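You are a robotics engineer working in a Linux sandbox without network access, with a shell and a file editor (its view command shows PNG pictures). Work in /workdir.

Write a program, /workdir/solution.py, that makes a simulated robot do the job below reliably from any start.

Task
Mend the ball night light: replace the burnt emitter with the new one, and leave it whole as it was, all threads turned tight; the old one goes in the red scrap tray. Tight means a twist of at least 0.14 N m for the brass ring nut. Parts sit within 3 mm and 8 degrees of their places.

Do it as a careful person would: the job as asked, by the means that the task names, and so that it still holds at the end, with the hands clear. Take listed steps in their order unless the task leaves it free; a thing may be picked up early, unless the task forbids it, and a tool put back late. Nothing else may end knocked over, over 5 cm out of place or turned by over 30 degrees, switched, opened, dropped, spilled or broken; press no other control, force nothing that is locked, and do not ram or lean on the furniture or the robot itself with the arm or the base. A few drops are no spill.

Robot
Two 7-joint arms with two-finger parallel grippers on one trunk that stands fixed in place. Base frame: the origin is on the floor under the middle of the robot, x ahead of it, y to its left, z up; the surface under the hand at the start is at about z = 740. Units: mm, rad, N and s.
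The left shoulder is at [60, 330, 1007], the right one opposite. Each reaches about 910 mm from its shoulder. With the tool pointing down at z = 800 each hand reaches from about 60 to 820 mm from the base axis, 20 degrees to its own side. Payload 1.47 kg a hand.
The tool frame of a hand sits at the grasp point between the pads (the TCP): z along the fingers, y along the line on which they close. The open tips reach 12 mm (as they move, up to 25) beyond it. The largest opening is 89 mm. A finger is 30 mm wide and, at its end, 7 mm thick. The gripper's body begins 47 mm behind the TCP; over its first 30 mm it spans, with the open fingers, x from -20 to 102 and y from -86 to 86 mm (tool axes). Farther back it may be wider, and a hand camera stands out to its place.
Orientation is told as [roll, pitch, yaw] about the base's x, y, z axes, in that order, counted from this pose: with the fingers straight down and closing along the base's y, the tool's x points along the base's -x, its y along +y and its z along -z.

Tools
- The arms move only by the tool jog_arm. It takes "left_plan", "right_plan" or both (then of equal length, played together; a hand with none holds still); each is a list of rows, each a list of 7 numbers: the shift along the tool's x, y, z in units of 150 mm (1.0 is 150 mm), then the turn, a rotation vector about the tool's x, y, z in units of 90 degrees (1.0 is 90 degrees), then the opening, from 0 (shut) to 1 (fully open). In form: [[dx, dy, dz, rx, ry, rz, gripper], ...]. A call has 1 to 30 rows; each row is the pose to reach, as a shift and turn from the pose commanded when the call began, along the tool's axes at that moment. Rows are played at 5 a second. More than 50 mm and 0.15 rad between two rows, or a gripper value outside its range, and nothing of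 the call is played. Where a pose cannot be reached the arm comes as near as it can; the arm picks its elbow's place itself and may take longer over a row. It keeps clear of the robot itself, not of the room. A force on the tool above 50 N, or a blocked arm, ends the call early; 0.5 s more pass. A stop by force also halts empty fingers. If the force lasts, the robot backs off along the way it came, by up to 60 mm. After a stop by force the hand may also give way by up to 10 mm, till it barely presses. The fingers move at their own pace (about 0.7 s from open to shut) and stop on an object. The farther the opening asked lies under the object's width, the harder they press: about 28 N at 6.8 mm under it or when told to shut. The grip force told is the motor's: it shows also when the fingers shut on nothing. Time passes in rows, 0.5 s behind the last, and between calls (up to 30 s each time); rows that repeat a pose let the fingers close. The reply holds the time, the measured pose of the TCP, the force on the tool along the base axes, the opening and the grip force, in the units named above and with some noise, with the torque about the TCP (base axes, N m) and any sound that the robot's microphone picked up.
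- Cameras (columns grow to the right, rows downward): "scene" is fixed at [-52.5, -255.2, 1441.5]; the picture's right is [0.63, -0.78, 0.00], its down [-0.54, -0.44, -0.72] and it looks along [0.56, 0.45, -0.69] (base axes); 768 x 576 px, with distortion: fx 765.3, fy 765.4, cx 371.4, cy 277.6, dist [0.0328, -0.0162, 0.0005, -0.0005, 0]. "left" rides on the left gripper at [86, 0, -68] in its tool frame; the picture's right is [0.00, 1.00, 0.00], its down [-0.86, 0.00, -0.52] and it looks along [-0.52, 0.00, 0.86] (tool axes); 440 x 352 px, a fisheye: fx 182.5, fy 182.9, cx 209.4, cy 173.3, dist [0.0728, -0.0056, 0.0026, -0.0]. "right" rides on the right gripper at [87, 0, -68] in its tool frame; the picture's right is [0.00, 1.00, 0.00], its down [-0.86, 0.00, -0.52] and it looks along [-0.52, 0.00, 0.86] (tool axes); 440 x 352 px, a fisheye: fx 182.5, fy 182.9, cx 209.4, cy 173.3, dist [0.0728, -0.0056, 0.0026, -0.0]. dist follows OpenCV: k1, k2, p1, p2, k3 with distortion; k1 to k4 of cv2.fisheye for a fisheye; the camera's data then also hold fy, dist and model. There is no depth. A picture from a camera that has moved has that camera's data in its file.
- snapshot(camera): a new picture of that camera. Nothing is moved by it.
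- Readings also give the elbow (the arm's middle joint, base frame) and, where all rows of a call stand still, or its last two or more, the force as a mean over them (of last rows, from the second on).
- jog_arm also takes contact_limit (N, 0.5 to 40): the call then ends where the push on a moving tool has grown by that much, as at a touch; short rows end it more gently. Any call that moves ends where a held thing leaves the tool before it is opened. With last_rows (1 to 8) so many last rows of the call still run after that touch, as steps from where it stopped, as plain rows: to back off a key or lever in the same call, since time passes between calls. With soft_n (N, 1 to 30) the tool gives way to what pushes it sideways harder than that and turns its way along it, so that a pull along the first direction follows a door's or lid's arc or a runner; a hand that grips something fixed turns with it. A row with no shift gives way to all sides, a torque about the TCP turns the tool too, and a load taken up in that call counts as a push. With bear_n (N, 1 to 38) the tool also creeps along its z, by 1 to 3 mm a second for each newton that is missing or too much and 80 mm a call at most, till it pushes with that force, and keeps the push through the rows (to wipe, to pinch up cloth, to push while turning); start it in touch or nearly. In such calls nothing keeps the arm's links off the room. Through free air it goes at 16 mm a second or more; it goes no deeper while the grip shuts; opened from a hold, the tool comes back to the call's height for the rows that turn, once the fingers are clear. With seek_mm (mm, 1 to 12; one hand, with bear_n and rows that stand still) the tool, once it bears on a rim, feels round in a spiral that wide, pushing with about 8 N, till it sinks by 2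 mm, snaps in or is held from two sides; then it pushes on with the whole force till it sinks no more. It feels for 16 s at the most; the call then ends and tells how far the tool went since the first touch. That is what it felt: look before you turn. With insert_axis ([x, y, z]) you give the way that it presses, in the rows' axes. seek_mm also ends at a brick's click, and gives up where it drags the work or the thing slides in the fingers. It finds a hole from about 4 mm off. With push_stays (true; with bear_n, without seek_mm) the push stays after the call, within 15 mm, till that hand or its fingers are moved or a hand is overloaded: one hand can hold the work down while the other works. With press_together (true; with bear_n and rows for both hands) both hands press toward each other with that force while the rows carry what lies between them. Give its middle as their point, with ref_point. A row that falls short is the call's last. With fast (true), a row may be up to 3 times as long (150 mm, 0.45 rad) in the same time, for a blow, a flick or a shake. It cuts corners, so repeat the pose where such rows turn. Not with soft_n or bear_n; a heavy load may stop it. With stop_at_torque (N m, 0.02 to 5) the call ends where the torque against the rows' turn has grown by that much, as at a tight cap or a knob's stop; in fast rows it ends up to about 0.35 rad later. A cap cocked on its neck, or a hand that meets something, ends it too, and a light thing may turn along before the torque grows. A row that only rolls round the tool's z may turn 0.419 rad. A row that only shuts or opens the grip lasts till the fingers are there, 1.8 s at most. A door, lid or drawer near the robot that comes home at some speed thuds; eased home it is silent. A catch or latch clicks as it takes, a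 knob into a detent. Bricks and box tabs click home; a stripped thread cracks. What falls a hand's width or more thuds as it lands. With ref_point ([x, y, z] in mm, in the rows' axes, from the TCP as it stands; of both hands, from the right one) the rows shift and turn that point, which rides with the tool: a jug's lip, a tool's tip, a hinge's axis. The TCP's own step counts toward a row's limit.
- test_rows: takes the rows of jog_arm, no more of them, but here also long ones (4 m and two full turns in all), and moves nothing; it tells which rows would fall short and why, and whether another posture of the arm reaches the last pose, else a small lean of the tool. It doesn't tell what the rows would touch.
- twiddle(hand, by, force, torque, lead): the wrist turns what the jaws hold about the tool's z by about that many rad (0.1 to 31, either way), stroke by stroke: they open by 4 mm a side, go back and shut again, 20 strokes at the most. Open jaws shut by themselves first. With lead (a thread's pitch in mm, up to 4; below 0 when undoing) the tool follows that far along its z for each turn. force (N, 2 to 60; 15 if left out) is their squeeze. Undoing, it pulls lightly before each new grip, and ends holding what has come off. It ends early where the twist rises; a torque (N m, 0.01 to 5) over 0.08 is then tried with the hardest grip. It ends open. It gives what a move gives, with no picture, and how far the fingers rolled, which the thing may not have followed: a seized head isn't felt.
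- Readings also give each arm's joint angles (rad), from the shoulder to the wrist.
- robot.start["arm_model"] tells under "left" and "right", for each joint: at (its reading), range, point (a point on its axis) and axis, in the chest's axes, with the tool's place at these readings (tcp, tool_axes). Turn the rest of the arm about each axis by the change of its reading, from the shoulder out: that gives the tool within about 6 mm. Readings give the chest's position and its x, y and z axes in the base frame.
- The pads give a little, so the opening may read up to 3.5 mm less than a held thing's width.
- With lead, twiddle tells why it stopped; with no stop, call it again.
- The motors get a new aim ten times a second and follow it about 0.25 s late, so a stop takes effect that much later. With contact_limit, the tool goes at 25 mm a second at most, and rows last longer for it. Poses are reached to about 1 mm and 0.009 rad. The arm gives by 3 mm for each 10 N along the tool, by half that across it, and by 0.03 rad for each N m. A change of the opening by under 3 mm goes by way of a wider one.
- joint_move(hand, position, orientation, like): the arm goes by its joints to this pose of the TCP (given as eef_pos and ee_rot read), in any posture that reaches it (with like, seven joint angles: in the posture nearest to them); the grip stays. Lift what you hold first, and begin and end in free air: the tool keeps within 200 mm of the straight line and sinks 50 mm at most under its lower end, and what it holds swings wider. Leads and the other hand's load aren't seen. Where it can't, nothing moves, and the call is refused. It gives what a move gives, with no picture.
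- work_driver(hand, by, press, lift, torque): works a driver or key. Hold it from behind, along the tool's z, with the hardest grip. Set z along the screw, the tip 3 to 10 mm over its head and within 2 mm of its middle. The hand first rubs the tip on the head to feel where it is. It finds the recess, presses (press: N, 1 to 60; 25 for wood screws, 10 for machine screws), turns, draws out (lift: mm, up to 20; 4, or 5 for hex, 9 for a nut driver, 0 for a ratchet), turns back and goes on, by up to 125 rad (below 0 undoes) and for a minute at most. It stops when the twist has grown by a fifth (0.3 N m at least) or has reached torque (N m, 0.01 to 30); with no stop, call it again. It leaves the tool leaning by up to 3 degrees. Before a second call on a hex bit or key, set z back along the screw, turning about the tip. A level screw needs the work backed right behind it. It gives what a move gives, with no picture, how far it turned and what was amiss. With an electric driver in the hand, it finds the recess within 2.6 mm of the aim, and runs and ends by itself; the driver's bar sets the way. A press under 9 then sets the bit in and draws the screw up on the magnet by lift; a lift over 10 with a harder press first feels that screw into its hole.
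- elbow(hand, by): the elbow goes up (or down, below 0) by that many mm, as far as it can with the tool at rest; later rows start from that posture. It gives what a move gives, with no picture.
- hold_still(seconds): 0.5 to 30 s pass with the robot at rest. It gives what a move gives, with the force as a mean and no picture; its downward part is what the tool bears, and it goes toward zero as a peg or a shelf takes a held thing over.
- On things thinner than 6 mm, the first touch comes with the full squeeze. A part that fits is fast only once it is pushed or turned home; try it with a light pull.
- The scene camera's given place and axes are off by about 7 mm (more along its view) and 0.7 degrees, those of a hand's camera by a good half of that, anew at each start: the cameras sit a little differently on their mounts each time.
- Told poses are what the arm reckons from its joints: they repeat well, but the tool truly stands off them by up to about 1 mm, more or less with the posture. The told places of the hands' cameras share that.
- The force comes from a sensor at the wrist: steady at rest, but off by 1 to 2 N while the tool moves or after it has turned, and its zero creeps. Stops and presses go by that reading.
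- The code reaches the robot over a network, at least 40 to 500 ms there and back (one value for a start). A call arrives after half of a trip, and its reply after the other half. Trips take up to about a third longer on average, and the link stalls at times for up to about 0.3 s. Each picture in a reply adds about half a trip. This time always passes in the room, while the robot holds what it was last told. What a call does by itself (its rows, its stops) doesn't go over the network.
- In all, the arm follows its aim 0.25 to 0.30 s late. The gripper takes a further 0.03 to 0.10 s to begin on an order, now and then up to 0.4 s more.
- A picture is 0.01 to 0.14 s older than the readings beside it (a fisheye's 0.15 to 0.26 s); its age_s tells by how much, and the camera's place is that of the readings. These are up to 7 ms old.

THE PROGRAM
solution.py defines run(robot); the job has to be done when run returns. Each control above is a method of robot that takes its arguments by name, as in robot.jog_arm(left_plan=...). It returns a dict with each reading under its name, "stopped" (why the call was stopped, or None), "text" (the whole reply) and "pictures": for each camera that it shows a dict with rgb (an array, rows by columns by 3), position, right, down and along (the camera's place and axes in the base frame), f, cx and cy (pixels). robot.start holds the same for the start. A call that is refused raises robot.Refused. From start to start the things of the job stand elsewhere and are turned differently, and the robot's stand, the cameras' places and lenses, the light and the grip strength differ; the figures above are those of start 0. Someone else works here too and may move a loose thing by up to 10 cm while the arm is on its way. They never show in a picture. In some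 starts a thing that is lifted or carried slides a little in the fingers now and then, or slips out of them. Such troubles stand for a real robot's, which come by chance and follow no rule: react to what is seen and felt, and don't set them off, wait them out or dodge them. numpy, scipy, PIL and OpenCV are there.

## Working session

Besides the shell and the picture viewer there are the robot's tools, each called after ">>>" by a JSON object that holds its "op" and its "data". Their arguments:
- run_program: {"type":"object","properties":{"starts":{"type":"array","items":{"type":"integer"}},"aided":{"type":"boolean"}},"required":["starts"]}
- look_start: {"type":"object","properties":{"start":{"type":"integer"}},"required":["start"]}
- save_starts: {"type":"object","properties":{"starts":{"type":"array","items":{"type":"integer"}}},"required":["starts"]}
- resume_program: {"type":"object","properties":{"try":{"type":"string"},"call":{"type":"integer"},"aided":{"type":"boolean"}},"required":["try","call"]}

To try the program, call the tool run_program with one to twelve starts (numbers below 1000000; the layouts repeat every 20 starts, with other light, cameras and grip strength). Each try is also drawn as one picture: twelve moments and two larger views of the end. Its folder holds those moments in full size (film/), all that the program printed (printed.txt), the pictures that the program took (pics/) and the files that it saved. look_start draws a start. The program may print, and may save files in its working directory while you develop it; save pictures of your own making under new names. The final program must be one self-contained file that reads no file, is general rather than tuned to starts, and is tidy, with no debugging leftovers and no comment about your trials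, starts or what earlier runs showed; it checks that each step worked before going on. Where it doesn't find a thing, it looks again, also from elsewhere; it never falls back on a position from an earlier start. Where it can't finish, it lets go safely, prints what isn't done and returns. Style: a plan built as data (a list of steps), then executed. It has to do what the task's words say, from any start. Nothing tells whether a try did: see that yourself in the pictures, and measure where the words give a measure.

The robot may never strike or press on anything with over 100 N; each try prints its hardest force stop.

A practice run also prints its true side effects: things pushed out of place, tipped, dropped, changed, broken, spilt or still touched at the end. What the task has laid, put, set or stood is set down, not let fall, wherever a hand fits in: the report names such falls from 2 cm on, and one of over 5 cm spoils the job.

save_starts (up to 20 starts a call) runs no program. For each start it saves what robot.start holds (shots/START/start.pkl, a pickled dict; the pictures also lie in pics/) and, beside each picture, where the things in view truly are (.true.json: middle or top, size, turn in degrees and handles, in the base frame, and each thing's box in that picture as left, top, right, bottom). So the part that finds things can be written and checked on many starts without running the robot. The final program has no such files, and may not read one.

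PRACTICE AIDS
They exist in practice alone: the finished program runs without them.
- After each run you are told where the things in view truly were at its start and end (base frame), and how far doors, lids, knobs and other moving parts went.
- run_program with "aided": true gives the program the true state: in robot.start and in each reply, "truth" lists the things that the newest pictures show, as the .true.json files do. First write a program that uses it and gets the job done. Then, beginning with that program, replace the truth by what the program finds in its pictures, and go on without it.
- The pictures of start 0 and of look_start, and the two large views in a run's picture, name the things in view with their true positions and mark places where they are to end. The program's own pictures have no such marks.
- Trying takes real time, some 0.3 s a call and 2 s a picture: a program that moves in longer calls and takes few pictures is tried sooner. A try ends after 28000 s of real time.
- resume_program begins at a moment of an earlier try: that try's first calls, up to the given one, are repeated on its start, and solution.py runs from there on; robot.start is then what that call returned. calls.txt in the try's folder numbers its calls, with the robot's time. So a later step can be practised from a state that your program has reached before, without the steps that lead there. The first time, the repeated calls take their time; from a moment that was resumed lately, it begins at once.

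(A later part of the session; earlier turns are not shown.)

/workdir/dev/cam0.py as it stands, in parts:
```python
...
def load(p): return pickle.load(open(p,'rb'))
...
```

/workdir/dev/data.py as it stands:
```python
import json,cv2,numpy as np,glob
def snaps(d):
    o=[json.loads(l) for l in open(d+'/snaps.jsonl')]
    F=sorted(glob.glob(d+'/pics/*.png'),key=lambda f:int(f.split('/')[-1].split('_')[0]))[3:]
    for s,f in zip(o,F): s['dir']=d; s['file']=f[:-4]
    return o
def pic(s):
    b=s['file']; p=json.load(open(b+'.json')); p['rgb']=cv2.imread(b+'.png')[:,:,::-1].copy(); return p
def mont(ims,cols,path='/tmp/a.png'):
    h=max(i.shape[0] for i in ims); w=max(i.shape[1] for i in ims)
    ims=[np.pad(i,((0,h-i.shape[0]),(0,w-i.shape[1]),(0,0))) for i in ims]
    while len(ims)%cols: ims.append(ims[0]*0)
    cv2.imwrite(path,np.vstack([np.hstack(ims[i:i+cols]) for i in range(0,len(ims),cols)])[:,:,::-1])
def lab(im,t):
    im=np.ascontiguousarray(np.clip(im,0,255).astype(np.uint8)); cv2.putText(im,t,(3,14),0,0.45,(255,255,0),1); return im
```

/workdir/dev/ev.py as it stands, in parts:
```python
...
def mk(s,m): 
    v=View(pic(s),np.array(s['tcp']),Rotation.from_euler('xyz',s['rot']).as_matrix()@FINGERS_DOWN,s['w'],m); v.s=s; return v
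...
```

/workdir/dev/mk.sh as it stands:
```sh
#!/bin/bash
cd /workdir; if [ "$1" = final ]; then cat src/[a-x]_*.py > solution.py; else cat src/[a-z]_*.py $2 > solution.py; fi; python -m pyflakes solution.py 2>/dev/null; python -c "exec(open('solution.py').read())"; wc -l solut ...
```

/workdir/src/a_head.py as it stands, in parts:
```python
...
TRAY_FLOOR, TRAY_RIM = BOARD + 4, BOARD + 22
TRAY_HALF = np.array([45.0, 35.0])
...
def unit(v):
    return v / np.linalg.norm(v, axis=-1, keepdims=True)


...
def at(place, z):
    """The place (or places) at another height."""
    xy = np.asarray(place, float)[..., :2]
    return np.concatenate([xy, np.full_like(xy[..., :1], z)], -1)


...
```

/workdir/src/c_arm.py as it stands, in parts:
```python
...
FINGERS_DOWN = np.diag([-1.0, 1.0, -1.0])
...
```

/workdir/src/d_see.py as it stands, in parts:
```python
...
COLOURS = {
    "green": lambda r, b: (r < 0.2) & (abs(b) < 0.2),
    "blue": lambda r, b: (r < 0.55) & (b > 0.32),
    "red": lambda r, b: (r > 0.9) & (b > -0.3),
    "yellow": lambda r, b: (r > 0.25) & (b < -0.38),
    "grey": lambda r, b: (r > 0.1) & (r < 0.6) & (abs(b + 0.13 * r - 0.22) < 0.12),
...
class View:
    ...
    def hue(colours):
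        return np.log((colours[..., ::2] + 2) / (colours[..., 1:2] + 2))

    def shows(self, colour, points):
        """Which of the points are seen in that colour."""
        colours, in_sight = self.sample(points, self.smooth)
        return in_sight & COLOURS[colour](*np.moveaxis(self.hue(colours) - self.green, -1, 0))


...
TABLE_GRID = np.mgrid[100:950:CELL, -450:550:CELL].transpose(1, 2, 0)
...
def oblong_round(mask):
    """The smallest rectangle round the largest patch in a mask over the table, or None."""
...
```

```bash
cd /workdir
cat > dev/lg.sh <<'EOF'
#!/bin/bash
# compact log view: results, stops, guards
grep -E "^      T|\['|#" $1/log.txt | sed -E "s/ r -?[0-9.,-]+ F/ F/; s/ j7 [-0-9.]+//; s/^ +//; s/stopped in row [0-9]+ .left hand.: (the )?//; s/force on the tool changed by as much as was asked.*/TOUCH/; s/; the commanded.*//; s/\{.*\}//; s/ +/ /g; s/\[ /[/g; s/ \]/]/g; s/fit_place/fit/" | cut -c1-170 | awk '/^T/{printf " |%s",substr($0,2); next} {printf "\n%s",$0}'
echo
EOF
dev/lg.sh runs/020_start21
```

```text
## lift the idle arm out of the way
## find the lamp and the tray
# find_spots foot -> [352. 52.]
# find_spots foot -> [352. 50.]
# tray_in -> [510. -20.] 90 [45. 35.]
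# fit_mount [-1.2 -38.9 -102.8 0. 0. 0. 0.] [352. 50.] -> [2.2 -42.4 -103.6 0. 0. 0. 0.] [350. 53. 748.]
# tray_in -> [508. -18.] 90 [45. 35.]
## lay the new emitter ready
# find_spots new -> [352. -176.] [194. -258.] [196. -30.] [196. -134.] [168. 154.] [666. -200.]
# fit new [352. -176. 748.] -> [352.5 -175.5 748.] 0.92
# shows_dome [352.5 -175.5 748.] -> True
## take off the ball
# fit foot [350. 53. 748.] -> [350.3 53.2 748.] 1.00
# fit ball [350.2 53.3 813.6] -> [349.8 52.9 813.6] 0.89
# sight_in_hand ball -> 0.49
23 take_off/lift/comes_free l t40.5 350.6,53.2,850.8 F 0.3,-0.4,0 Tz 0.01 w 39.6 g 12.4 ['heard: pop']
# roomiest_pose ball [380. 164. 748.] -> [380. 164. 775.5] 0.62 [-0. -0.] | ball 379 164 850 -99 0 831
29 take_off/put_aside/lower/touch_down l t51.1 379.9,164.3,775 F -0.2,-0.2,-0.2 Tz -0.01 w 39.6 g 12.7 ['TOUCH
# touch_down [380.1 164.1 775.4] -> -0.40
## have the lamp within reach
## unscrew the ring nut | ball 380 164 768 -99 0 748
# fit foot [350.3 53.2 748.] -> [350.5 53.5 748.] 1.00
# roomiest_pose ring [400. -50. 748.] -> [400. -50. 773.] 0.46 [-0. -0.] | nut 400 -50 837 112 0 829
74 unscrew/put_aside/lower/touch_down l t146.9 399.7,-50.1,773.8 F 0,0.2,-0.2 Tz 0.0 w 51.8 g 16.4 ['TOUCH
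# touch_down [399.8 -50.1 772.5] -> 1.32
## take off the reflector | nut 399 -50 756 112 0 748
# fit foot [350.5 53.5 748.] -> [350.6 53.1 748.] 1.00
# fit reflector [350.6 53. 783.9] -> [350.9 53.3 783.9] 0.32
# sight_in_hand reflector -> -0.40
# roomiest_pose reflector [452. 108. 748.] -> [452. 108. 778.] 0.78 [-0. -0.] | lens 350 53 802 -104 0 796 | reflector 452 107 835 -90 1 816 | burnt 350 53 793 -104 0 786
88 take_off/put_aside/lower/touch_down l t168.2 452.2,107.9,783.5 F -0.1,0.1,-0.4 Tz -0.01 w 31.0 g 12.7 ['TOUCH
# touch_down [452.1 108.1 777.9] -> 5.60
## take off the lens | reflector 451 107 767 -90 0 748
# fit foot [350.6 53.1 748.] -> [350.7 53.5 748.] 1.00
# fit lens [350.7 53.6 796.] -> [349.9 53.3 796.] 0.44
# sight_in_hand lens -> 0.81
# roomiest_pose lens [320. 224. 748.] -> [320. 224. 775.5] 0.91 [-0. -0.] | lens 320 223 813 -83 0 807
102 take_off/put_aside/lower/touch_down l t187.4 320.6,224.2,776.3 F -0.1,-0.4,0 Tz -0.01 w 22.0 g 16.5 ['TOUCH
# touch_down [320.3 224.4 775.1] -> 1.20
## put the burnt emitter in the scrap tray | lens 320 223 754 -83 0 748
# fit foot [350.7 53.5 748.] -> [350.7 53. 748.] 0.96 | burnt 350 53 793 -104 1 786
# fit burnt [350.6 53. 786.3] -> [349.4 52.4 786.3] 0.65
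# sight_in_hand burnt -> 1.39
110 scrap/pick/lift/comes_free l t197.9 350.6,52.6,824.7 F 0.1,0,0.1 Tz 0.0 w 24.1 g 16.7 ['heard: pop'] | burnt 563 23 826 -98 1 818
# tray_in -> None | burnt 343 -118 957 -135 1 950
# tray_in -> [508. -16.] 90 [45. 35.]
# roomiest_pose burnt [508. -16. 752.] -> [508. -16. 780.5] 0.04 [-0. -0.]
118 scrap/lower/touch_down l t212.9 508.1,-15.7,780.7 F 0.2,0.3,0.1 Tz 0.0 w 24.1 g 16.8 ['TOUCH
# touch_down [507.9 -16. 780.2] -> 0.50 | burnt 507 -16 759 -132 0 752
# tray_in -> None
# tray_in -> [507. -18.] 90 [45. 35.]
## plug in the new emitter
# fit foot [350.7 53. 748.] -> [350. 53.6 748.] 0.97
# post_turn [350. 53.6 748.] -> 
# fit new [352.5 -175.5 748.] -> [352.5 -175.3 748.] 1.00
# shows_dome [352.5 -175.3 748.] -> True
# socket_turn [352.5 -175.3 748.] -> -24.0deg|0.90
# roomiest_pose new [352.5 -175.3 748.] -> [352.5 -175.3 776.5] 0.25 [-0. -0.] | new 353 -176 756 156 1 749
# fit new [352.5 -175.6 748.] -> [354.1 -175.2 748.] 1.00
# sight_in_hand new -> -1.60 | new 351 54 808 172 1 801
# fit foot [350. 53.6 748.] -> [350.3 53.2 748.] 1.00
# fit new [350.7 53.6 799.5] -> [351.4 54.2 799.5] 0.95
# sight_in_hand new -> -0.83
142 plug_in/set_on/lower/touch_down l t245.1 350,53.6,819.9 F -0.8,0.3,-0.2 Tz 0.0 w 24.1 g 16.4 ['TOUCH
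# touch_down [350.1 53.1 814.9] -> 5.00
143 plug_in/press l t247.8 349.6,53,813.3 F -4.8,4.5,9.3 Tz 0.0 w 24.1 g 17.0 ['heard: snap']
149 plug_in/feel/touch_down l t255.9 350.4,53.2,821.2 F -0.2,0.5,0 Tz 0.0 w 11.9 g 0.0 ['TOUCH
# touch_down [350.3 53.2 821.2] -> 0.00
## put back the lens | new 350 53 793 166 0 786
# fit lens [320. 224. 748.] -> [321.1 223.9 748.] 1.00
# roomiest_pose lens [321.1 223.9 748.] -> [321.1 223.9 775.5] 0.91 [-0. -0.] | lens 321 223 755 -83 1 749
# fit lens [321.1 223.8 748.] -> [321.8 223.9 748.] 0.42
# sight_in_hand lens -> -0.56 | lens 349 53 816 -104 1 809
# fit foot [350.3 53.2 748.] -> [350.6 53.9 748.] 0.91
# fit lens [349.6 53.2 808.6] -> [349.5 53.4 808.6] 0.68
# sight_in_hand lens -> -0.03
165 lay_on/set_on/lower/touch_down l t280.8 351.2,54.2,822 F 0.1,-0.1,-0.1 Tz -0.01 w 22.0 g 16.7 ['TOUCH
# touch_down [351.2 54.2 823.2] -> -1.20
170 lay_on/feel/touch_down l t287.9 350.5,53.4,832.5 F -0.3,0.3,1.8 Tz 0.0 w 4.0 g 0.1 ['TOUCH
# touch_down [350.6 53.9 833.2] -> -0.70
## put back the reflector | lens 350 54 802 -105 0 796
# fit reflector [452. 108. 748.] -> [451.8 107.5 748.] 1.00
# roomiest_pose reflector [451.8 107.5 748.] -> [451.8 107.5 778.] 0.78 [-0. -0.]
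# fit reflector [451.7 107.6 748.1] -> [452.9 108.9 748.1] 1.00
# sight_in_hand reflector -> -1.87 | reflector 350 54 834 -104 0 815
# fit foot [350.6 53.9 748.] -> [350.4 53.8 748.] 1.00
# fit reflector [350.5 53.9 814.9] -> [350.8 54.1 814.9] 0.04
# sight_in_hand reflector -> -0.39
184 lay_on/set_on/lower/touch_down l t308.4 350,53.3,814.4 F 0.2,0.2,0.3 Tz 0.01 w 31.0 g 13.9 ['TOUCH
# touch_down [350.5 53.9 814.2] -> 0.20
189 lay_on/feel/touch_down l t316 350.1,53.6,846.4 F -0.1,0,0.5 Tz 0.01 w 3.6 g 0.1 ['TOUCH
# touch_down [350.4 53.8 847.2] -> -0.80
## screw the ring nut tight
190 screw_on/pick/find_loose/look_at/travel l t316.9 350.1,53.7,846.5 F -0.4,0,0.4 Tz 0.01 w 3.6 g 0.0 ['held thing left the tool
## !! Could not screw the ring nut tight: held thing left the tool | reflector 350 53 803 -104 0 784
# fit ring [400. -50. 748.] -> [399.9 -49.7 748.] 1.00
# roomiest_pose ring [399.9 -49.7 748.] -> [399.9 -49.7 773.] 0.46 [-0. -0.]
# fit ring [399.9 -49.9 748.3] -> [399.1 -50.5 748.3] 0.05
# sight_in_hand ring -> 0.95 | nut 350 53 838 117 0 830
# fit foot [350.4 53.8 748.] -> [350.5 53.8 748.] 1.00
# fit ring [350.7 54. 830.5] -> [349.8 53.5 830.5] 0.23
# sight_in_hand ring -> 1.00
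205 screw_on/set_on/lower/touch_down l t340.2 350.3,54.2,804.4 F 0.9,-0.7,-3.1 Tz -0.02 w 51.8 g 16.8 ['TOUCH
# touch_down [350.4 53.8 799.4] -> 5.00
238 screw_on/turn_nut l t415.9 350,54.1,799.6 F -0.4,0.4,0.4 Tz -0.12 w 51.5 g 16.9 ['torque grew by the amount asked
## snap on the ball | foot 350 54 770 -104 0 748 | reflector 349 54 803 -104 0 784 | new 350 54 793 166 0 786 | nut 350 54 783 122 0 775 | burnt 508 -16 759 -132 0 752 | board 405 12 748 -84 0 740
# fit ball [380. 164. 748.] -> [380.5 164.1 748.] 1.00
# roomiest_pose ball [380.5 164.1 748.] -> [380.5 164.1 775.5] 0.62 [-0. -0.] | ball 380 164 770 -99 2 749
# fit ball [380.1 164.5 748.] -> [380.9 164.9 748.] 0.97
# sight_in_hand ball -> -0.93 | ball 350 53 852 -104 2 832
# fit foot [350.5 53.8 748.] -> [350.4 54.5 748.] 1.00
# fit ball [350.5 52.9 830.4] -> [352.1 53.8 830.4] 0.74
# sight_in_hand ball -> -1.89
261 snap_on/set_on/lower/touch_down l t449.5 350.2,54.4,839.5 F -0.5,0.1,-0.8 Tz -0.02 w 39.6 g 12.7 ['heard: snap', 'TOUCH
# touch_down [350.3 54.5 840.9] -> -1.40
## take the hand clear
## !! The night light is mended. | reflector 350 54 803 -104 0 784 | ball 350 54 834 -104 0 814
```

View /workdir/runs/020_start21/film.png

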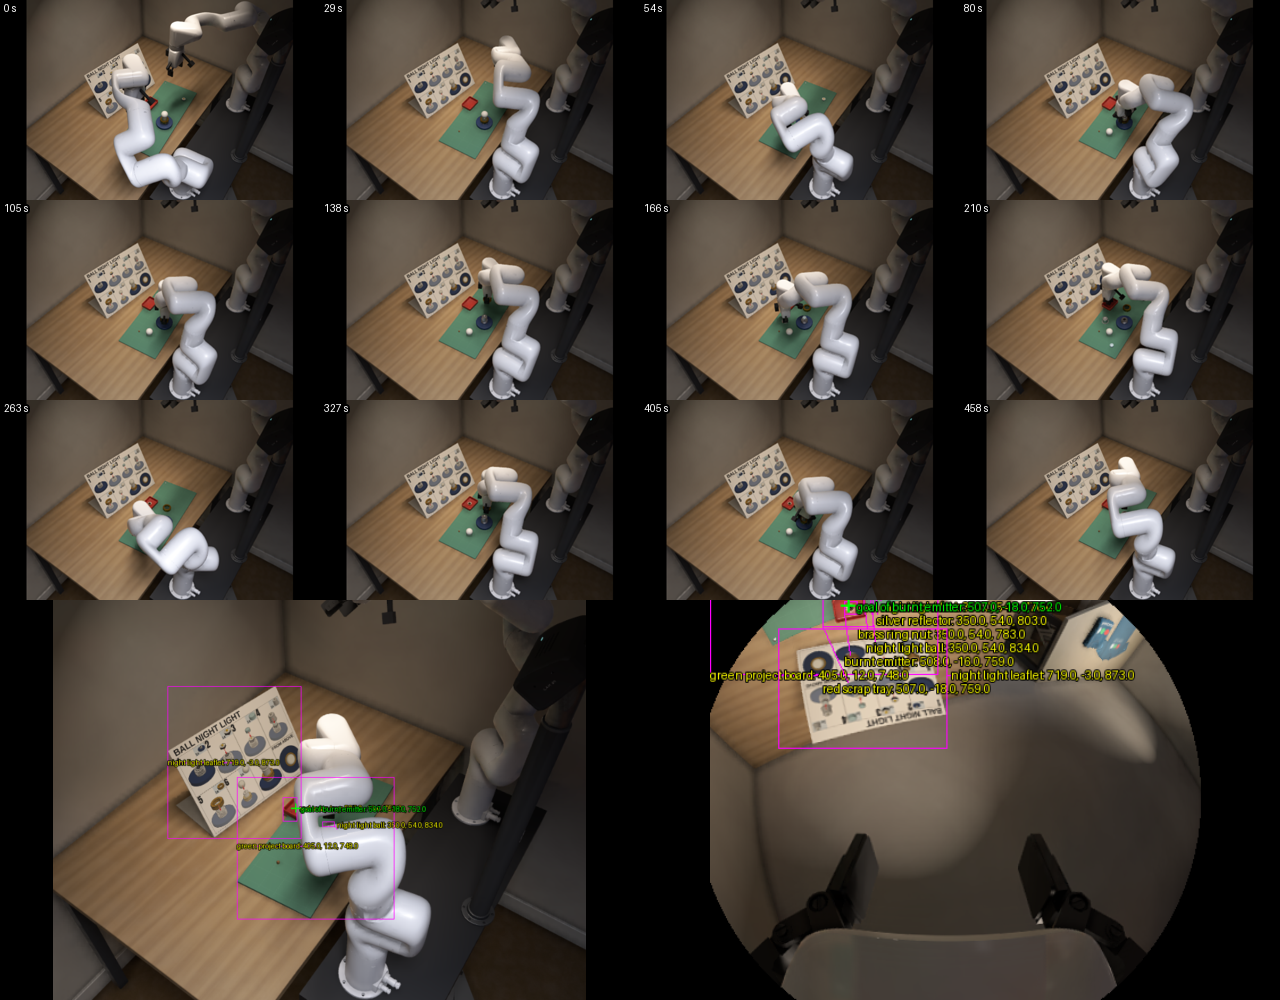

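```bash
cd /workdir && cat > dev/st.py <<'EOF'
import sys,glob,re
from collections import defaultdict
R=defaultdict(list)
for d in sorted(sum([glob.glob(f'/workdir/runs/{a}*') for a in sys.argv[1:]],[])):
    step='';n=0;si=None
    for l in open(d+'/log.txt'):
        if l.startswith('## !!'):
            if 'mended' not in l: print(d[14:],l[6:130].strip())
            n=0;si=None
        elif l.startswith('##'): step=l[3:].strip();n=0;si=None
        elif '# touch_down' in l: n+=1; R[step+' touch%d'%n].append(float(l.split('->')[1]))
        elif '# sight_in_hand' in l:
            v=float(l.split('->')[1])
            if si is not None: R[step+' slide'].append(v-si)
            else: R[step+' sight'].append(v)
            si=v
for k,v in R.items(): print(k,*(['%.1f'%x for x in v] if len(v)<14 else ['n=%d'%len(v),*['%.1f'%x for x in sorted(v)[:4]],'..%.1f..'%sorted(v)[len(v)//2],*['%.1f'%x for x in sorted(v)[-4:]]]))
EOF
python dev/st.py 020; grep -E "^8[5-9] " runs/020_start21/log.txt | cut -c1-220; head -36 runs/020_start32/log.txt | cut -c1-330
cat > dev/t7.py <<'EOF'
from ev import *
ims=[]
for d in sorted(glob.glob('runs/020*')):
    for s in snaps(d):
        if s['tag']=='scrap/find_tray/look_at':
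            view=mk(s,np.array(s['mount'])); T=s['T']['tray']
            r=oblong_round(view.shows("red", at(TABLE_GRID, TRAY_RIM - 1)) & view.shows("red", at(TABLE_GRID, TRAY_FLOOR)))
            print(d[-2:],*(r and [(r.middle-T[:2]).round(),(r.half-TRAY_HALF).round()] or [None]))
            im=view.rgb.copy(); m=COLOURS['red'](*np.moveaxis(view.hue(view.smooth)-view.green,-1,0)).astype(np.uint8); im[cv2.morphologyEx(m,cv2.MORPH_GRADIENT,np.ones((2,2)))>0]=255; ims.append(lab(im,d[-2:]))
mont(ims[:6],3)
EOF
python dev/t7.py
```

```text
020_start21 Could not screw the ring nut tight: stopped in row 1 (left hand): the held thing left the tool; the commanded pose is now th
020_start28 Could not snap on the ball: the ball has slid in the fingers
020_start30 Could not screw the ring nut tight: stopped in row 1 (left hand): the held thing left the tool; the commanded pose is now th
020_start32 Could not lay the new emitter ready: the left arm does not reach [656. -89. 978.]
020_start32 Could not lay the new emitter ready: the left arm does not reach [656. -89. 978.]
020_start32 Could not lay the new emitter ready: the left arm does not reach [656. -89. 978.]
020_start32 Could not lay the new emitter ready: the left arm does not reach [656. -89. 978.]
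020_start32 Could not lay the new emitter ready: the left arm does not reach [656. -89. 978.]
020_start32 Not done: lay the new emitter ready; take off the ball; have the lamp within reach; unscrew the ring nut; take off the refle
take off the ball sight 0.5 0.7 0.1 -0.0 0.3
take off the ball touch1 -0.4 -0.3 -0.5 -0.2 -0.3
unscrew the ring nut touch1 1.3 -0.1 0.0 0.0 -0.1
take off the reflector sight -0.4 -1.7 -1.9 -1.7 0.1
take off the reflector touch1 5.6 0.2 -0.2 0.2 0.7
take off the lens sight 0.8 1.1 1.6 0.8 0.7
take off the lens touch1 1.2 0.1 0.2 0.4 0.3
put the burnt emitter in the scrap tray sight 1.4 0.3 0.5 1.6 1.6
put the burnt emitter in the scrap tray touch1 0.5 0.1 0.1 1.7 0.5
plug in the new emitter sight -1.6 -0.8 -0.9 -0.2 -0.3
plug in the new emitter slide 0.8 0.7 0.5 0.1 0.4
plug in the new emitter touch1 5.0 5.3 5.5 5.3 7.0
plug in the new emitter touch2 0.0 0.0 0.0 -0.3 -0.9
put back the lens sight -0.6 0.4 -0.4 -0.1 -0.3
put back the lens slide 0.5 0.4 0.6 -0.1 0.9
put back the lens touch1 -1.2 -0.8 0.2 -0.9 -0.9
put back the lens touch2 -0.7 -0.6 -0.3 -0.8 -1.3
put back the reflector sight -1.9 -1.6 -2.4 -2.5 -1.8
put back the reflector slide 1.5 -0.4 -0.4 -0.4 -0.2
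put back the reflector touch1 0.2 0.2 -0.2 -0.1 -0.0
put back the reflector touch2 -0.8 -0.3 -0.4 -0.9 -1.3
screw the ring nut tight sight 0.9 1.4 -0.3 1.0 -0.6
screw the ring nut tight slide 0.1 -0.0 1.6 0.1 2.0
screw the ring nut tight touch1 5.0 5.0 4.6 4.6 4.9
snap on the ball sight -0.9 0.4 -1.1 -0.9 -1.2 1.1
snap on the ball slide -1.0 -0.4 -0.8 -3.2 -2.2 -0.4
snap on the ball touch1 -1.4 -0.4 -1.3 -2.5 0.6
lay the new emitter ready sight -1.7 -0.1
lay the new emitter ready touch1 -1.2 0.5
snap on the ball touch2 -3.3
85 snap  take_off/put_aside
86 take_off/put_aside/lower/travel  l t163 452.5,107.6,846.1 r 0.003,0,0.782 F 0.2,0.4,0 Tz 0.01 w 31.0 g 12.6 j7 -2.0  
87 take_off/put_aside/lower/touch_down/descend  l t166.3 452.4,107.8,789.7 r 0.003,0,0.782 F -0.2,-0.3,-0.5 Tz -0.01 w 31.0 g 12.6 j7 -2.2 {'contact_limit': 4} 
88 take_off/put_aside/lower/touch_down  l t168.2 452.2,107.9,783.5 r 0.002,0,0.782 F -0.1,0.1,-0.4 Tz -0.01 w 31.0 g 12.7 j7 -2.2 {'contact_limit': 2} ['stopped in row 6 (left hand): the force on the tool changed by as m
89 take_off/put_aside/release  l t169.2 452.2,107.9,783.5 r 0.002,0,0.782 F -0.2,0,-0.1 Tz -0.01 w 49.7 g 0.1 j7 -2.2  
## lift the idle arm out of the way
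1 make_room/raise_forearm joint_move r t2.5 466.5,-203.2,1447.4 r 0.435,-0.687,-0.225 F 1.9,0.1,2.5 Tz 0.07 w 88.7 g 0.0 j7 -2.7  
## find the lamp and the tray
2 survey/scan/look_at/travel  l t5.4 389.4,-80.3,977 r 0.005,0,0.108 F -0.5,-0.1,0 Tz 0.0 w 88.7 g 0.1 j7 -2.2  
3 snap  survey/scan/look_at
      T board 718 39 748 -92 0 740
    # find_spots  foot  -> [704.  28.]
4 survey/scan/look_at/travel  l t9 680.1,61.7,978.2 r 0,-0.002,0.389 F 0,0.1,0.2 Tz 0.0 w 88.7 g 0.0 j7 -2.5  
5 snap  survey/scan/look_at
      T leaflet 1029 123 873 -74 0 740
    # find_spots  foot  -> [712.  30.]
    # tray_in  -> None
    # tray_in  -> [ 708. -169.] 90 [45. 35.]
6 survey/look_at/travel  l t11.2 765.8,56.9,897.5 r -0.175,-0.154,0.484 F 0,-0.1,0.9 Tz 0.01 w 88.7 g 0.0 j7 -2.4  
7 snap  survey/look_at
8 survey/look_at/travel  l t13 711.8,29.6,886.4 r -0.061,-0.038,0.567 F -0.2,0,0.1 Tz 0.0 w 88.7 g 0.1 j7 -2.3  
9 snap  survey/look_at
10 survey/look_at/travel  l t20 712.2,29.3,886.3 r 0.068,-0.022,-1.716 F -0.1,-0.2,0.7 Tz 0.02 w 88.7 g 0.0 j7 1.6  
11 snap  survey/look_at
12 survey/look_at/travel  l t24.1 711.9,29.8,886.3 r -0.008,0.068,2.564 F -0.4,-0.2,0.9 Tz 0.02 w 88.7 g 0.1 j7 -0.4  
13 snap  survey/look_at
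    # fit_mount       [   0.2  -39.8 -103.3    0.     0.     0.     0. ] [712.  30.] -> [   3.6  -42.2 -110.8    0.    -0.    -0.     0. ] [708.2  33.9 748. ]
    # tray_in  -> [ 702. -170.] 90 [45. 35.]
## lay the new emitter ready
14 lay_ready/find_loose/guesses/scan/look_at/travel  l t28.7 666.7,-62,956.8 r -0.105,-0.016,0.867 F -0.2,-0.1,0.7 Tz 0.01 w 88.7 g 0.0 j7 -1.8  
15 lay_ready/find_loose/guesses/scan/look_at/travel  l t30.4 666.6,-62,956.9 r -0.103,-0.014,0.869 F -0.1,0.1,0.6 Tz 0.0 w 88.7 g 0.0 j7 -1.8  
16 lay_ready/find_loose/guesses/scan/look_at/travel  l t31.5 662.3,-67.2,961.5 r -0.105,-0.023,0.749 F -0.3,-0.1,0.4 Tz 0.01 w 88.7 g 0.1 j7 -1.9  
17 lay_ready/find_loose/guesses/scan/look_at/travel  l t33.2 662.5,-67.1,961.7 r -0.105,-0.023,0.75 F -0.1,0,0.6 Tz 0.01 w 88.7 g 0.2 j7 -1.9  
18 lay_ready/find_loose/guesses/scan/look_at/travel  l t34.1 660.5,-70.9,964 r -0.108,-0.033,0.673 F 0.3,0,0.2 Tz 0.01 w 88.7 g 0.0 j7 -1.9  
19 lay_ready/find_loose/guesses/scan/look_at/travel  l t35.8 660.2,-71.7,964.2 r -0.108,-0.033,0.672 F 0.1,0.1,0.3 Tz 0.0 w 88.7 g 0.1 j7 -1.9  
## !! Could not lay the new emitter ready: the left arm does not reach [656. -89. 978.]
20 recover  l t36.7 660.2,-71.7,964.1 r -0.108,-0.033,0.672 F -0.3,-0.1,0.3 Tz 0.01 w 88.7 g 0.1 j7 -1.9  
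21 recover  l t37.6 660.2,-71.7,964.2 r -0.108,-0.033,0.672 F -0.1,0,0.5 Tz 0.0 w 88.7 g 0.0 j7 -1.9  
22 lay_ready/find_loose/guesses/scan/look_at/travel  l t38.8 658,-73.1,967 r -0.107,-0.042,0.623 F 0.3,0.2,0.2 Tz -0.01 w 88.7 g 0.0 j7 -2.0  
23 lay_ready/find_loose/guesses/scan/look_at/travel  l t40.5 658,-73.1,966.7 r -0.107,-0.042,0.623 F 0.1,-0.1,0.4 Tz 0.0 w 88.7 g 0.0 j7 -2.0  
24 lay_ready/find_loose/guesses/scan/look_at/travel  l t41.4 656.1,-77,968.4 r -0.108,-0.042,0.566 F -0.3,0,0.5 Tz 0.0 w 88.7 g 0.0 j7 -2.0  
21 [-5. -3.] [-4. -7.]
21 [-6. -4.] [-5. -8.]
22 [-7. -8.] [ -7. -10.]
22 [-7. -8.] [-7. -9.]
27 [ 6. -2.] [-7. -1.]
27 [21. 11.] [-17. -18.]
28 [ 3. -2.] [-3. -1.]
28 [ 7. 20.] [-23. -24.]
30 [-4.  7.] [-0. -7.]
30 [-3.  6.] [-0. -6.]
```

View /tmp/a.png

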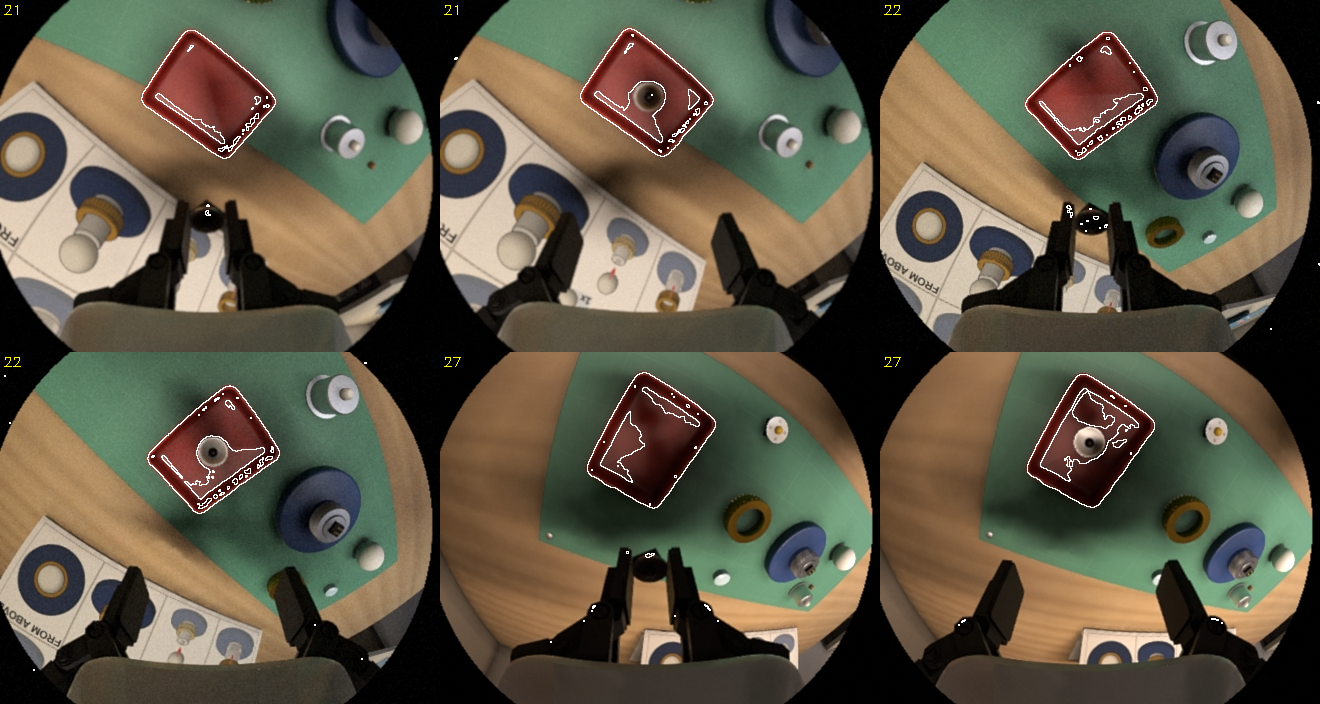

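```bash
cd /workdir && sed -i 's/"red": lambda r, b: (r > 0.9) & (b > -0.3),/"red": lambda r, b: (r > 0.6) \& (r + b > 0.76),/' src/d_see.py && python dev/t7.py && cat > dev/kin.py <<'EOF'
from ev import *
from scipy.optimize import minimize
s=pickle.load(open('/workdir/shots/12/start.pkl','rb')); M={k:np.array(v) for k,v in s['arm_model']['left'].items()}
def fk(q):
    R=np.eye(3); t=np.zeros(3)
    for a,p,d in zip(M['axis'],M['point'],q-M['at']):
        r=Rotation.from_rotvec(unit(a)*d).as_matrix(); t=t+R@(p-r@p); R=R@r
    return R@M['tcp']+t+[0,0,1007], R@FINGERS_DOWN
if __name__=='__main__':
    print(M['range'].T, M['point'])
    for z in (775,810,850,890,980):
        o=[]
        for th in (0,.1,.2,.3,.5,.6):
            ax=np.array([np.sin(th),0,-np.cos(th)])
            r=minimize(lambda q:-fk(q)[0][0]/100,np.array([0,.6,0,2.4,0,1.2,0]),bounds=M['range'],constraints=[{'type':'eq','fun':lambda q:np.r_[(fk(q)[0][1:]-[330,z])/100,(fk(q)[1][:,2]-ax)[:2]]}],method='SLSQP')
            o.append(round(-100*r.fun-60))
        print(z,o,r.x)
EOF
python dev/kin.py
```

```text
21 [0. 0.] [-1.  0.]
21 [0. 0.] [-1.  0.]
22 [0. 0.] [-0. -0.]
22 [ 0. -0.] [-0. -0.]
27 [ 0. -0.] [ 0. -0.]
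27 [ 1. -0.] [ 0. -0.]
28 [ 1. -1.] [ 0. -0.]
28 [ 1. -0.] [0. 0.]
30 [-0.  1.] [-0.  0.]
30 [-1.  1.] [0. 0.]
[[-3.05 -2.02 -3.05 -0.05 -3.05 -1.66 -3.05]
 [ 3.05  2.06  3.05  3.16  3.05  3.11  3.05]] [[ 60.  330.    0. ]
 [ 60.  330.    0. ]
 [ 16.1 402.8 280.4]
 [ 61.1 379.2 293.6]
 [366.3 206.9 315.6]
 [366.3 206.9 315.6]
 [431.1 167.4 218.5]]
775 [115, 749, 773, 54, -408, -403] [ 0.02 -2.02 -0.01 -0.05 -0.01  2.97 -2.42]
810 [574, 748, 22, -584, 834, 850] [ 0.    1.45 -0.    0.4   0.    0.69  0.76]
850 [719, 745, 769, 792, 834, 851] [ 0.    1.39 -0.    0.4   0.    0.75  0.76]
890 [712, 738, 763, 788, 831, 850] [ 0.    1.33 -0.    0.4   0.    0.81  0.75]
980 [687, 714, 741, 768, 816, 837] [ 0.    1.19 -0.    0.4   0.    0.95  0.75]
```

```bash
cd /workdir && dev/lg.sh runs/020_start28 | sed -n '/snap on the ball/,$p'; dev/lg.sh runs/020_start30 | sed -n '/snap on the ball/,$p'; sed -n '/## screw the/,/## snap/p' runs/020_start27/log.txt | grep -E "turn_nut|regrip_nut  " | awk '{print $1,$2,$5,$7,$9,$11,$13}' | sed 's/screw_on.//' | grep -v regrip | head -70
```

```text
## snap on the ball | nut 501 28 783 113 0 775 | tray 402 -133 759 -35 0 748
# fit ball [502. 142. 748.] -> [502.4 142.1 748.] 0.98
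# roomiest_pose ball [502.4 142.1 748.] -> [502.4 142.1 775.5] 0.90 [-0. -0.] | ball 502 142 769 -102 1 749
# fit ball [502. 141.9 747.9] -> [502.7 142.5 747.9] 1.00
# sight_in_hand ball -> -0.93 | ball 499 26 855 -114 3 833 | burnt 403 -135 759 -98 0 752
# fit foot [501.4 27.7 748.] -> [501.2 27.5 748.] 1.00
# fit ball [501.2 26.7 829.8] -> [504.9 28.8 829.8] 0.49
# sight_in_hand ball -> -4.18
## !! Could not snap on the ball: the ball has slid in the fingers
# roomiest_pose ball [494. 142. 748.] -> [494. 142. 775.5] 0.89 [-0. -0.] | ball 492 140 855 -104 3 834
272 recover/put_aside/lower/touch_down l t549.1 494.7,142.6,772.7 F 0.2,0,0 Tz 0.01 w 39.2 g 16.5 ['TOUCH
# touch_down [494.2 142.3 775.2] -> -2.50 | ball 494 139 768 -104 0 748
# fit ball [494. 142. 748.] -> [493.8 139.7 748.] 1.00
# roomiest_pose ball [493.8 139.7 748.] -> [493.8 139.7 775.5] 0.89 [-0. -0.] | ball 493 140 770 -104 1 750
# fit ball [493.7 139.8 748.2] -> [494.6 140.7 748.2] 1.00
# sight_in_hand ball -> -1.23 | ball 500 27 853 -116 3 832
# fit foot [501.2 27.5 748.] -> [501.8 28.3 748.] 0.98
# fit ball [500.9 27.2 829.9] -> [503.6 29.3 829.9] 0.37
# sight_in_hand ball -> -3.40
288 snap_on/set_on/lower/touch_down l t577.5 501.8,28.7,837.3 F -0.4,0.2,0.9 Tz 0.0 w 39.2 g 16.9 ['heard: snap', 'TOUCH
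# touch_down [502. 28.5 840.6] -> -3.30
## take the hand clear
## !! The night light is mended. | reflector 501 27 803 -113 0 784 | ball 501 27 834 -116 0 814
## snap on the ball | foot 435 117 770 -149 0 748 | reflector 435 117 803 -150 0 784 | new 435 117 793 31 0 786 | nut 435 117 783 77 0 775
# fit ball [454. 230. 748.] -> [454.4 229.8 748.] 1.00
# roomiest_pose ball [454.4 229.8 748.] -> [454.4 229.8 775.5] 0.75 [-0. -0.]
# fit ball [454.3 229.8 748.2] -> [453.4 229.3 748.2] 1.00
# sight_in_hand ball -> 1.07 | ball 435 117 850 -148 1 830
# fit foot [434.6 116.9 748.] -> [434.4 117.2 748.] 1.00
# fit ball [434.9 116.8 829.7] -> [434.3 116.4 829.7] 1.00
# sight_in_hand ball -> 0.71
271 snap_on/set_on/lower/touch_down l t544.1 434.8,116.8,841.8 F 0.3,0.2,-1 Tz 0.0 w 39.7 g 27.2 ['heard: snap', 'TOUCH
# touch_down [434.4 117.1 841.2] -> 0.60
## take the hand clear
## !! The night light is mended. | ball 435 117 834 -148 0 814
212 turn_nut 403.1,92.6,804.6 0.002,0.004,2.747 -0.3,0.5,0.1 -0.07 51.1
213 turn_nut 402.6,92.5,804.1 0,0.002,0.871 0.2,-0.3,-0.3 0.06 51.1
218 turn_nut 403,92.9,804.1 0.002,0.002,0.815 -1,-0.2,2.1 0.11 51.1
219 turn_nut 403,92.9,804.1 0.002,0.002,0.749 0.5,-0.4,-0.3 0.1 51.1
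220 turn_nut 403,92.9,804.1 0.002,0.002,0.691 0.6,0,-0.4 0.1 51.1
221 turn_nut 403,92.9,804.1 0.002,0.002,0.634 0.5,-0.2,-0.5 0.11 51.1
222 turn_nut 403,92.9,804.1 0.002,0.002,0.574 0.3,-0.4,-0.6 0.12 51.1
223 turn_nut 403,92.8,804.1 0.004,0.002,0.51 0.3,-0.5,-0.6 0.11 51.1
224 turn_nut 403,92.8,804.1 0.004,0.002,0.449 0.4,-0.6,-0.4 0.12 51.1
225 turn_nut 402.9,92.7,803.7 0.003,0.002,0.391 0.3,-0.4,-0.4 0.12 51.1
226 turn_nut 402.9,92.7,803.7 0.005,0.002,0.328 0.7,-0.1,-0.5 0.11 51.1
227 turn_nut 402.7,92.7,803.8 0.002,0.003,0.273 0.3,0.2,-0.4 0.13 50.8
232 turn_nut 403.1,92.6,803.1 -0.005,0.003,2.744 0.1,-0.2,0.5 -0.01 51.6
233 turn_nut 402.3,92.8,802.6 -0.004,0,0.689 -2.3,-1.5,0.2 0.12 51.1
238 turn_nut 402.9,92.6,802 0,0,2.743 -0.5,0.3,0.5 -0.05 52.0
239 turn_nut 402.7,92.8,801.6 -0.002,-0.003,0.913 0.4,-0.6,-0.2 0.05 52.0
244 turn_nut 402.7,92.8,801.6 -0.002,-0.004,0.857 0.5,-0.2,-0.5 0.07 52.0
245 turn_nut 402.7,92.8,801.6 -0.002,-0.004,0.799 0.7,-0.1,-0.3 0.08 52.0
246 turn_nut 402.7,92.8,801.6 -0.001,-0.003,0.735 0.6,-0.2,-0.4 0.09 52.0
247 turn_nut 402.7,92.8,801.5 -0.002,-0.004,0.677 0.7,-0.5,-0.5 0.11 52.0
248 turn_nut 402.7,92.8,801.5 -0.002,-0.003,0.622 0.4,-0.6,-0.3 0.11 52.0
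249 turn_nut 402.7,92.8,801.5 -0.002,-0.004,0.56 0.6,-0.2,-0.5 0.11 52.0
250 turn_nut 402.7,92.9,801.5 -0.002,-0.004,0.496 0.7,-0.3,-0.9 0.13 52.0
251 turn_nut 402.7,92.9,801.5 -0.002,-0.004,0.435 0.9,-0.1,-0.6 0.11 52.0
252 turn_nut 402.7,92.9,801.5 -0.002,-0.004,0.375 0.8,-0.5,-0.5 0.12 52.0
253 turn_nut 402.7,92.9,801.5 -0.002,-0.003,0.314 0.7,-0.7,-0.6 0.12 52.0
258 turn_nut 402.7,92.9,800.8 -0.004,0.002,2.749 0.3,-0.1,0.3 -0.05 51.1
259 turn_nut 402.4,92.9,800.3 -0.002,0,0.855 -0.3,-0.7,-0.4 0.06 51.1
264 turn_nut 402.8,93.2,800.1 -0.004,-0.001,0.799 0.5,-0.7,-0.4 0.1 51.1
265 turn_nut 402.8,93.2,800.1 -0.004,-0.002,0.742 0.4,-0.5,-0.4 0.1 51.1
266 turn_nut 402.8,93.2,800.1 -0.004,-0.002,0.681 0.5,-0.4,-0.5 0.1 51.1
267 turn_nut 402.8,93.2,800.1 -0.004,-0.002,0.619 0.6,-0.3,-0.7 0.09 51.1
268 turn_nut 402.8,93.2,800 -0.004,-0.002,0.562 0.3,-0.6,-0.6 0.1 51.1
269 turn_nut 402.8,93.2,800 -0.004,-0.001,0.499 0.2,-0.7,-0.5 0.12 51.1
270 turn_nut 402.8,93.2,800 -0.003,-0.002,0.443 0.3,-0.7,-0.6 0.13 51.1
271 turn_nut 402.8,93.2,800 -0.005,-0.002,0.385 0.3,-0.6,-0.5 0.13 51.1
272 turn_nut 402.9,93.2,800 -0.003,0.003,0.319 0.5,-0.1,-0.5 0.13 51.1
273 turn_nut 402.9,93.2,800 -0.004,0.002,0.262 0.5,-0.5,-0.5 0.15 51.1
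278 turn_nut 402.8,93.1,800 0,0.002,-2.457 0.7,1.1,0 -0.09 50.8
283 turn_nut 401.9,92.3,800.3 -0.004,0.002,-2.513 -3,0,0.9 0.15 50.8
284 turn_nut 401.9,92.4,800.3 -0.003,0.002,-2.567 -2.9,0.3,0.8 0.18 50.8
```

```bash
cd /workdir && for s in 21 22 27 28 30; do echo == $s; sed -n '/## screw the/,/## snap/p' runs/020_start$s/log.txt | grep -E "^[0-9]" | tail -12 | awk '{print $1,$2,$5,$7,$9,$11,$13,$15}' | sed 's/screw_on.//'; done; for s in 21 23 26 29 34; do echo == 018 $s; grep -A7 "torque grew" runs/018_start$s/log.txt | tail -8 | grep -E "^[0-9]+ go" | awk '{print $1,$7,$9,$11,$13}'; done
```

```text
== 21
236 regrip_nut/grip 349.8,53.7,800.3 -0.003,0.002,-1.649 -2.4,-0.9,0 0.03 51.5 16.8
237 turn_nut 349.9,54.2,799.7 -0.004,-0.004,2.589 -2.4,1.5,1.4 0.01 51.5 16.9
238 turn_nut 350,54.1,799.6 -0.003,-0.007,2.471 -0.4,0.4,0.4 -0.12 51.5 16.9
239 regrip_nut 350,54.1,799.6 -0.003,-0.007,2.471 0.3,0.2,0.2 0.0 62.3 0.1
240 regrip_nut 350,54.1,799.6 -0.003,-0.007,2.471 0,0.1,0.1 0.0 62.3 0.1
241 regrip_nut 350.4,53.4,799.7 -0.002,0.002,2.471 0,-0.4,0.3 -0.01 62.3 0.1
242 regrip_nut/grip 350.6,53.7,799.8 -0.002,0.002,2.471 0.2,0.2,0.2 0.01 51.5 16.9
243 turn_nut 350.6,53.7,799.8 -0.002,0.002,2.419 -0.5,-0.2,0.4 0.13 51.5 16.4
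244 turn_nut 350.6,53.7,799.8 -0.003,0.002,2.356 -0.6,0,0 0.16 51.5 16.2
245 turn_nut 350.6,53.7,799.7 -0.003,0.002,2.297 -0.5,0.1,-0.2 0.19 51.5 16.6
246 turn_nut 350.5,53.6,799.7 -0.004,0.004,2.237 -0.6,-0.2,0 0.21 51.5 16.6
247 350.5,53.6,799.7 -0.003,0.004,2.229 0,0,-0.1 0.01 70.6 0.0
== 22
235 regrip_nut 446.7,212,800.3 0.002,0.004,-1.183 -1.5,0.1,-1.1 -0.02 61.9 0.1
236 regrip_nut/grip 446.9,212,800.4 0.002,0.004,-1.183 -1.6,0.1,-1.2 -0.02 52.1 27.4
237 turn_nut 447,212,799.9 0.002,0.004,3.051 1.1,-0.3,1.1 0.07 52.1 27.0
238 turn_nut 447,212,799.9 0.001,0.003,2.874 -0.1,0.2,-0.1 -0.15 52.1 27.6
239 regrip_nut 447,212,799.9 0.001,0.003,2.874 0,0.3,-0.3 -0.01 62.4 0.1
240 regrip_nut 447,212,799.9 0.001,0.003,2.874 0,0.1,-0.2 -0.01 62.4 0.2
241 regrip_nut 447,212,799.9 0.001,0.003,2.874 0,0.1,-0.2 -0.01 62.4 0.1
242 regrip_nut/grip 447,212,799.9 0.001,0.003,2.874 -0.2,0,-0.3 -0.01 52.1 27.6
243 turn_nut 447,212,799.9 0.002,0.004,2.821 -0.1,-0.1,0 0.17 52.1 27.3
244 turn_nut 447,212,799.9 0.001,0.003,2.763 -0.1,0,-0.3 0.18 52.1 28.2
245 turn_nut 447,212,799.9 0.001,0.004,2.702 0,0.2,-0.1 0.21 52.1 27.4
246 447,211.9,799.9 0.002,0.003,2.693 0,0.3,-0.2 -0.01 70.3 0.0
== 27
274 regrip_nut 402.8,93.2,800 -0.004,0.002,0.262 0.3,-0.6,-0.4 0.12 61.6 0.1
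275 regrip_nut 403.6,92.4,800.3 -0.002,0,-1.478 -0.1,-0.1,-0.1 0.05 61.6 0.0
276 regrip_nut 403.3,92.3,800.5 -0.002,0,-1.485 0.1,-0.1,-0.1 0.04 61.6 0.0
277 regrip_nut/grip 402.5,92.4,800.3 -0.004,0.001,-1.485 -0.3,-0.2,-0.3 0.04 51.1 21.9
278 turn_nut 402.8,93.1,800 0,0.002,-2.457 0.7,1.1,0 -0.09 50.8 21.0
279 regrip_nut 402,92.8,800.2 0,0.002,-2.457 0,0.3,0.1 -0.03 62.4 0.0
280 regrip_nut 402,92.9,800.2 -0.002,0.002,-2.457 -0.2,0.2,0.2 -0.03 62.4 0.2
281 regrip_nut 402.1,91.9,800.4 0,0.002,-2.457 -0.4,0.3,0.1 -0.04 62.4 0.1
282 regrip_nut/grip 401.9,92.3,800.3 -0.003,0.002,-2.458 -3,0.1,1 -0.01 50.8 22.1
283 turn_nut 401.9,92.3,800.3 -0.004,0.002,-2.513 -3,0,0.9 0.15 50.8 21.9
284 turn_nut 401.9,92.4,800.3 -0.003,0.002,-2.567 -2.9,0.3,0.8 0.18 50.8 22.5
285 402.2,92.2,800.4 -0.004,0.001,-2.576 -0.6,-0.1,0.3 -0.04 70.4 0.1
== 28
245 regrip_nut 501.4,27.5,801 0.002,0,-1.486 -0.3,0.3,0 0.0 62.4 0.1
246 regrip_nut/grip 501.2,27.4,801.1 0,0,-1.486 -0.6,0.3,0.1 0.0 51.6 27.9
247 turn_nut 501.1,27.4,800.6 0,-0.002,2.756 0.4,-0.4,0.1 0.02 51.6 26.9
248 turn_nut 501.1,27.4,800.6 0,-0.001,2.578 0.1,0.4,0.1 -0.14 51.6 27.4
249 regrip_nut 501.1,27.3,800.6 0,-0.002,2.58 0.1,0,0.1 0.0 62.4 0.0
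250 regrip_nut 501.2,27.4,800.6 0,-0.002,2.58 0,0.1,0.1 0.01 62.4 0.0
251 regrip_nut 501.2,27.3,800.6 0,-0.002,2.58 0,0.1,-0.1 0.01 62.4 0.1
252 regrip_nut/grip 501.3,27.3,800.2 -0.002,-0.002,2.578 0.1,0.1,0.2 0.0 51.6 27.6
253 turn_nut 501.3,27.3,800.2 -0.002,-0.002,2.525 -0.1,-0.2,-0.2 0.19 51.6 27.2
254 turn_nut 501.3,27.3,800.1 -0.002,-0.001,2.468 -0.2,-0.3,0 0.16 51.6 27.3
255 turn_nut 501.3,27.3,800.1 -0.002,-0.002,2.407 0,-0.1,-0.4 0.23 51.6 27.7
256 501.2,27.2,800.2 -0.002,-0.002,2.398 -0.1,0.1,-0.2 0.0 70.4 0.0
== 30
246 regrip_nut 434.5,117,800.7 -0.003,-0.003,-1.4 0,-0.1,-0.2 0.04 62.1 0.1
247 regrip_nut/grip 434,117,800.8 -0.005,-0.003,-1.4 -0.2,-0.1,-0.2 0.03 51.6 27.5
248 turn_nut 434.5,116.5,800.3 -0.003,-0.003,2.838 -0.1,-0.6,0.2 0.02 51.6 27.8
249 turn_nut 434.5,116.5,800.3 -0.004,-0.004,2.698 0.5,0.5,0 -0.15 51.6 27.7
250 regrip_nut 434.5,116.5,800.3 -0.004,-0.004,2.698 0.2,0.1,0.2 -0.01 62.1 0.0
251 regrip_nut 434.5,116.5,800.3 -0.004,-0.004,2.698 0.3,0.1,0 -0.01 62.1 0.2
252 regrip_nut 434.4,116.6,800.3 0.003,0.003,2.699 0.3,0.4,0.4 -0.01 62.1 0.1
253 regrip_nut/grip 434.4,116.8,800.3 0.002,0.003,2.699 0.4,0.4,0.4 0.0 51.3 27.3
254 turn_nut 434.4,116.8,800.3 0.001,0.004,2.648 0.2,-0.1,0.4 0.16 51.3 27.8
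255 turn_nut 434.4,116.8,800.3 0.002,0.003,2.586 0.2,-0.6,0.3 0.19 51.3 27.5
256 turn_nut 434.4,116.8,800.3 0.002,0.004,2.527 0.6,-0.3,0 0.22 51.3 27.2
257 434.4,116.8,800.3 0.002,0.003,2.519 0.3,-0.1,0.1 0.0 69.9 0.0
== 018 21
269 -0.002,-0.005,1.726 0.1,0.1,-0.2 -0.07 50.4
270 -0.002,-0.005,1.676 -0.7,-0.2,0.1 0.18 50.4
271 -0.002,-0.005,1.616 -0.6,-0.2,-0.3 0.2 50.4
272 -0.002,-0.005,1.555 -0.4,0,0.1 0.18 50.4
273 -0.004,-0.005,1.498 -0.1,0.1,-0.2 0.24 50.4
274 -0.004,-0.005,1.489 -0.1,0.1,-0.4 -0.01 70.6
== 018 23
268 0.002,-0.004,2.093 -0.8,0.6,0.1 -0.16 51.6
269 0.002,-0.004,2.044 0,0.1,-0.4 0.16 51.6
270 0.004,-0.004,1.984 -0.5,0.1,-0.1 0.19 51.6
271 0.003,-0.004,1.927 -0.2,-0.1,0.2 0.23 51.6
272 0.004,-0.004,1.918 0,0,0 -0.01 70.3
274 0,0,1.918 0,0.3,-0.1 -0.01 70.0
== 018 26
269 -0.003,0,2.157 0.1,0.1,0.1 -0.13 51.5
270 -0.005,0,2.105 -1.3,0.2,2.5 0.13 51.5
271 -0.005,0,2.042 -0.8,0.5,2.8 0.17 51.5
272 -0.004,0.002,1.981 -0.6,-0.2,3 0.16 51.2
273 -0.003,0.002,1.918 0.1,-0.1,2.6 0.03 50.7
274 -0.005,0.002,1.866 0.1,0.3,0.3 0.17 50.4
275 -0.005,0.003,1.801 -0.2,0,0.7 0.2 50.1
276 -0.006,0.002,1.745 -0.1,-0.1,0.2 0.23 50.1
== 018 29
269 0,0,2.103 0.5,0.5,0.2 -0.07 51.3
270 0,0,2.056 0.1,0,0.1 0.17 51.3
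271 0,0.002,1.997 -0.2,-0.3,0.5 0.19 51.3
272 0,0.002,1.936 -0.3,-0.1,0.2 0.22 51.3
273 0,0.002,1.927 0.1,0.3,0.1 0.01 69.7
275 0,0.002,1.927 0.3,-0.1,-0.2 -0.01 69.7
== 018 34
268 0.004,0.005,2.021 -0.2,-0.4,0.1 0.02 50.0
269 0.004,0.006,1.965 0.3,0.1,0 0.13 50.0
270 0.004,0.005,1.904 -0.1,-0.1,0 0.2 50.0
271 0.003,0.005,1.848 -0.3,-0.2,0.2 0.21 50.0
272 0.004,0.005,1.785 0.1,0,0.1 0.21 50.0
273 0.003,0.007,1.726 0,0.2,0.2 0.2 50.0
274 0.005,0.007,1.667 -0.3,0.5,0.2 0.26 50.4
275 0.005,0.007,1.658 0,-0.2,0.1 0.0 69.8
```

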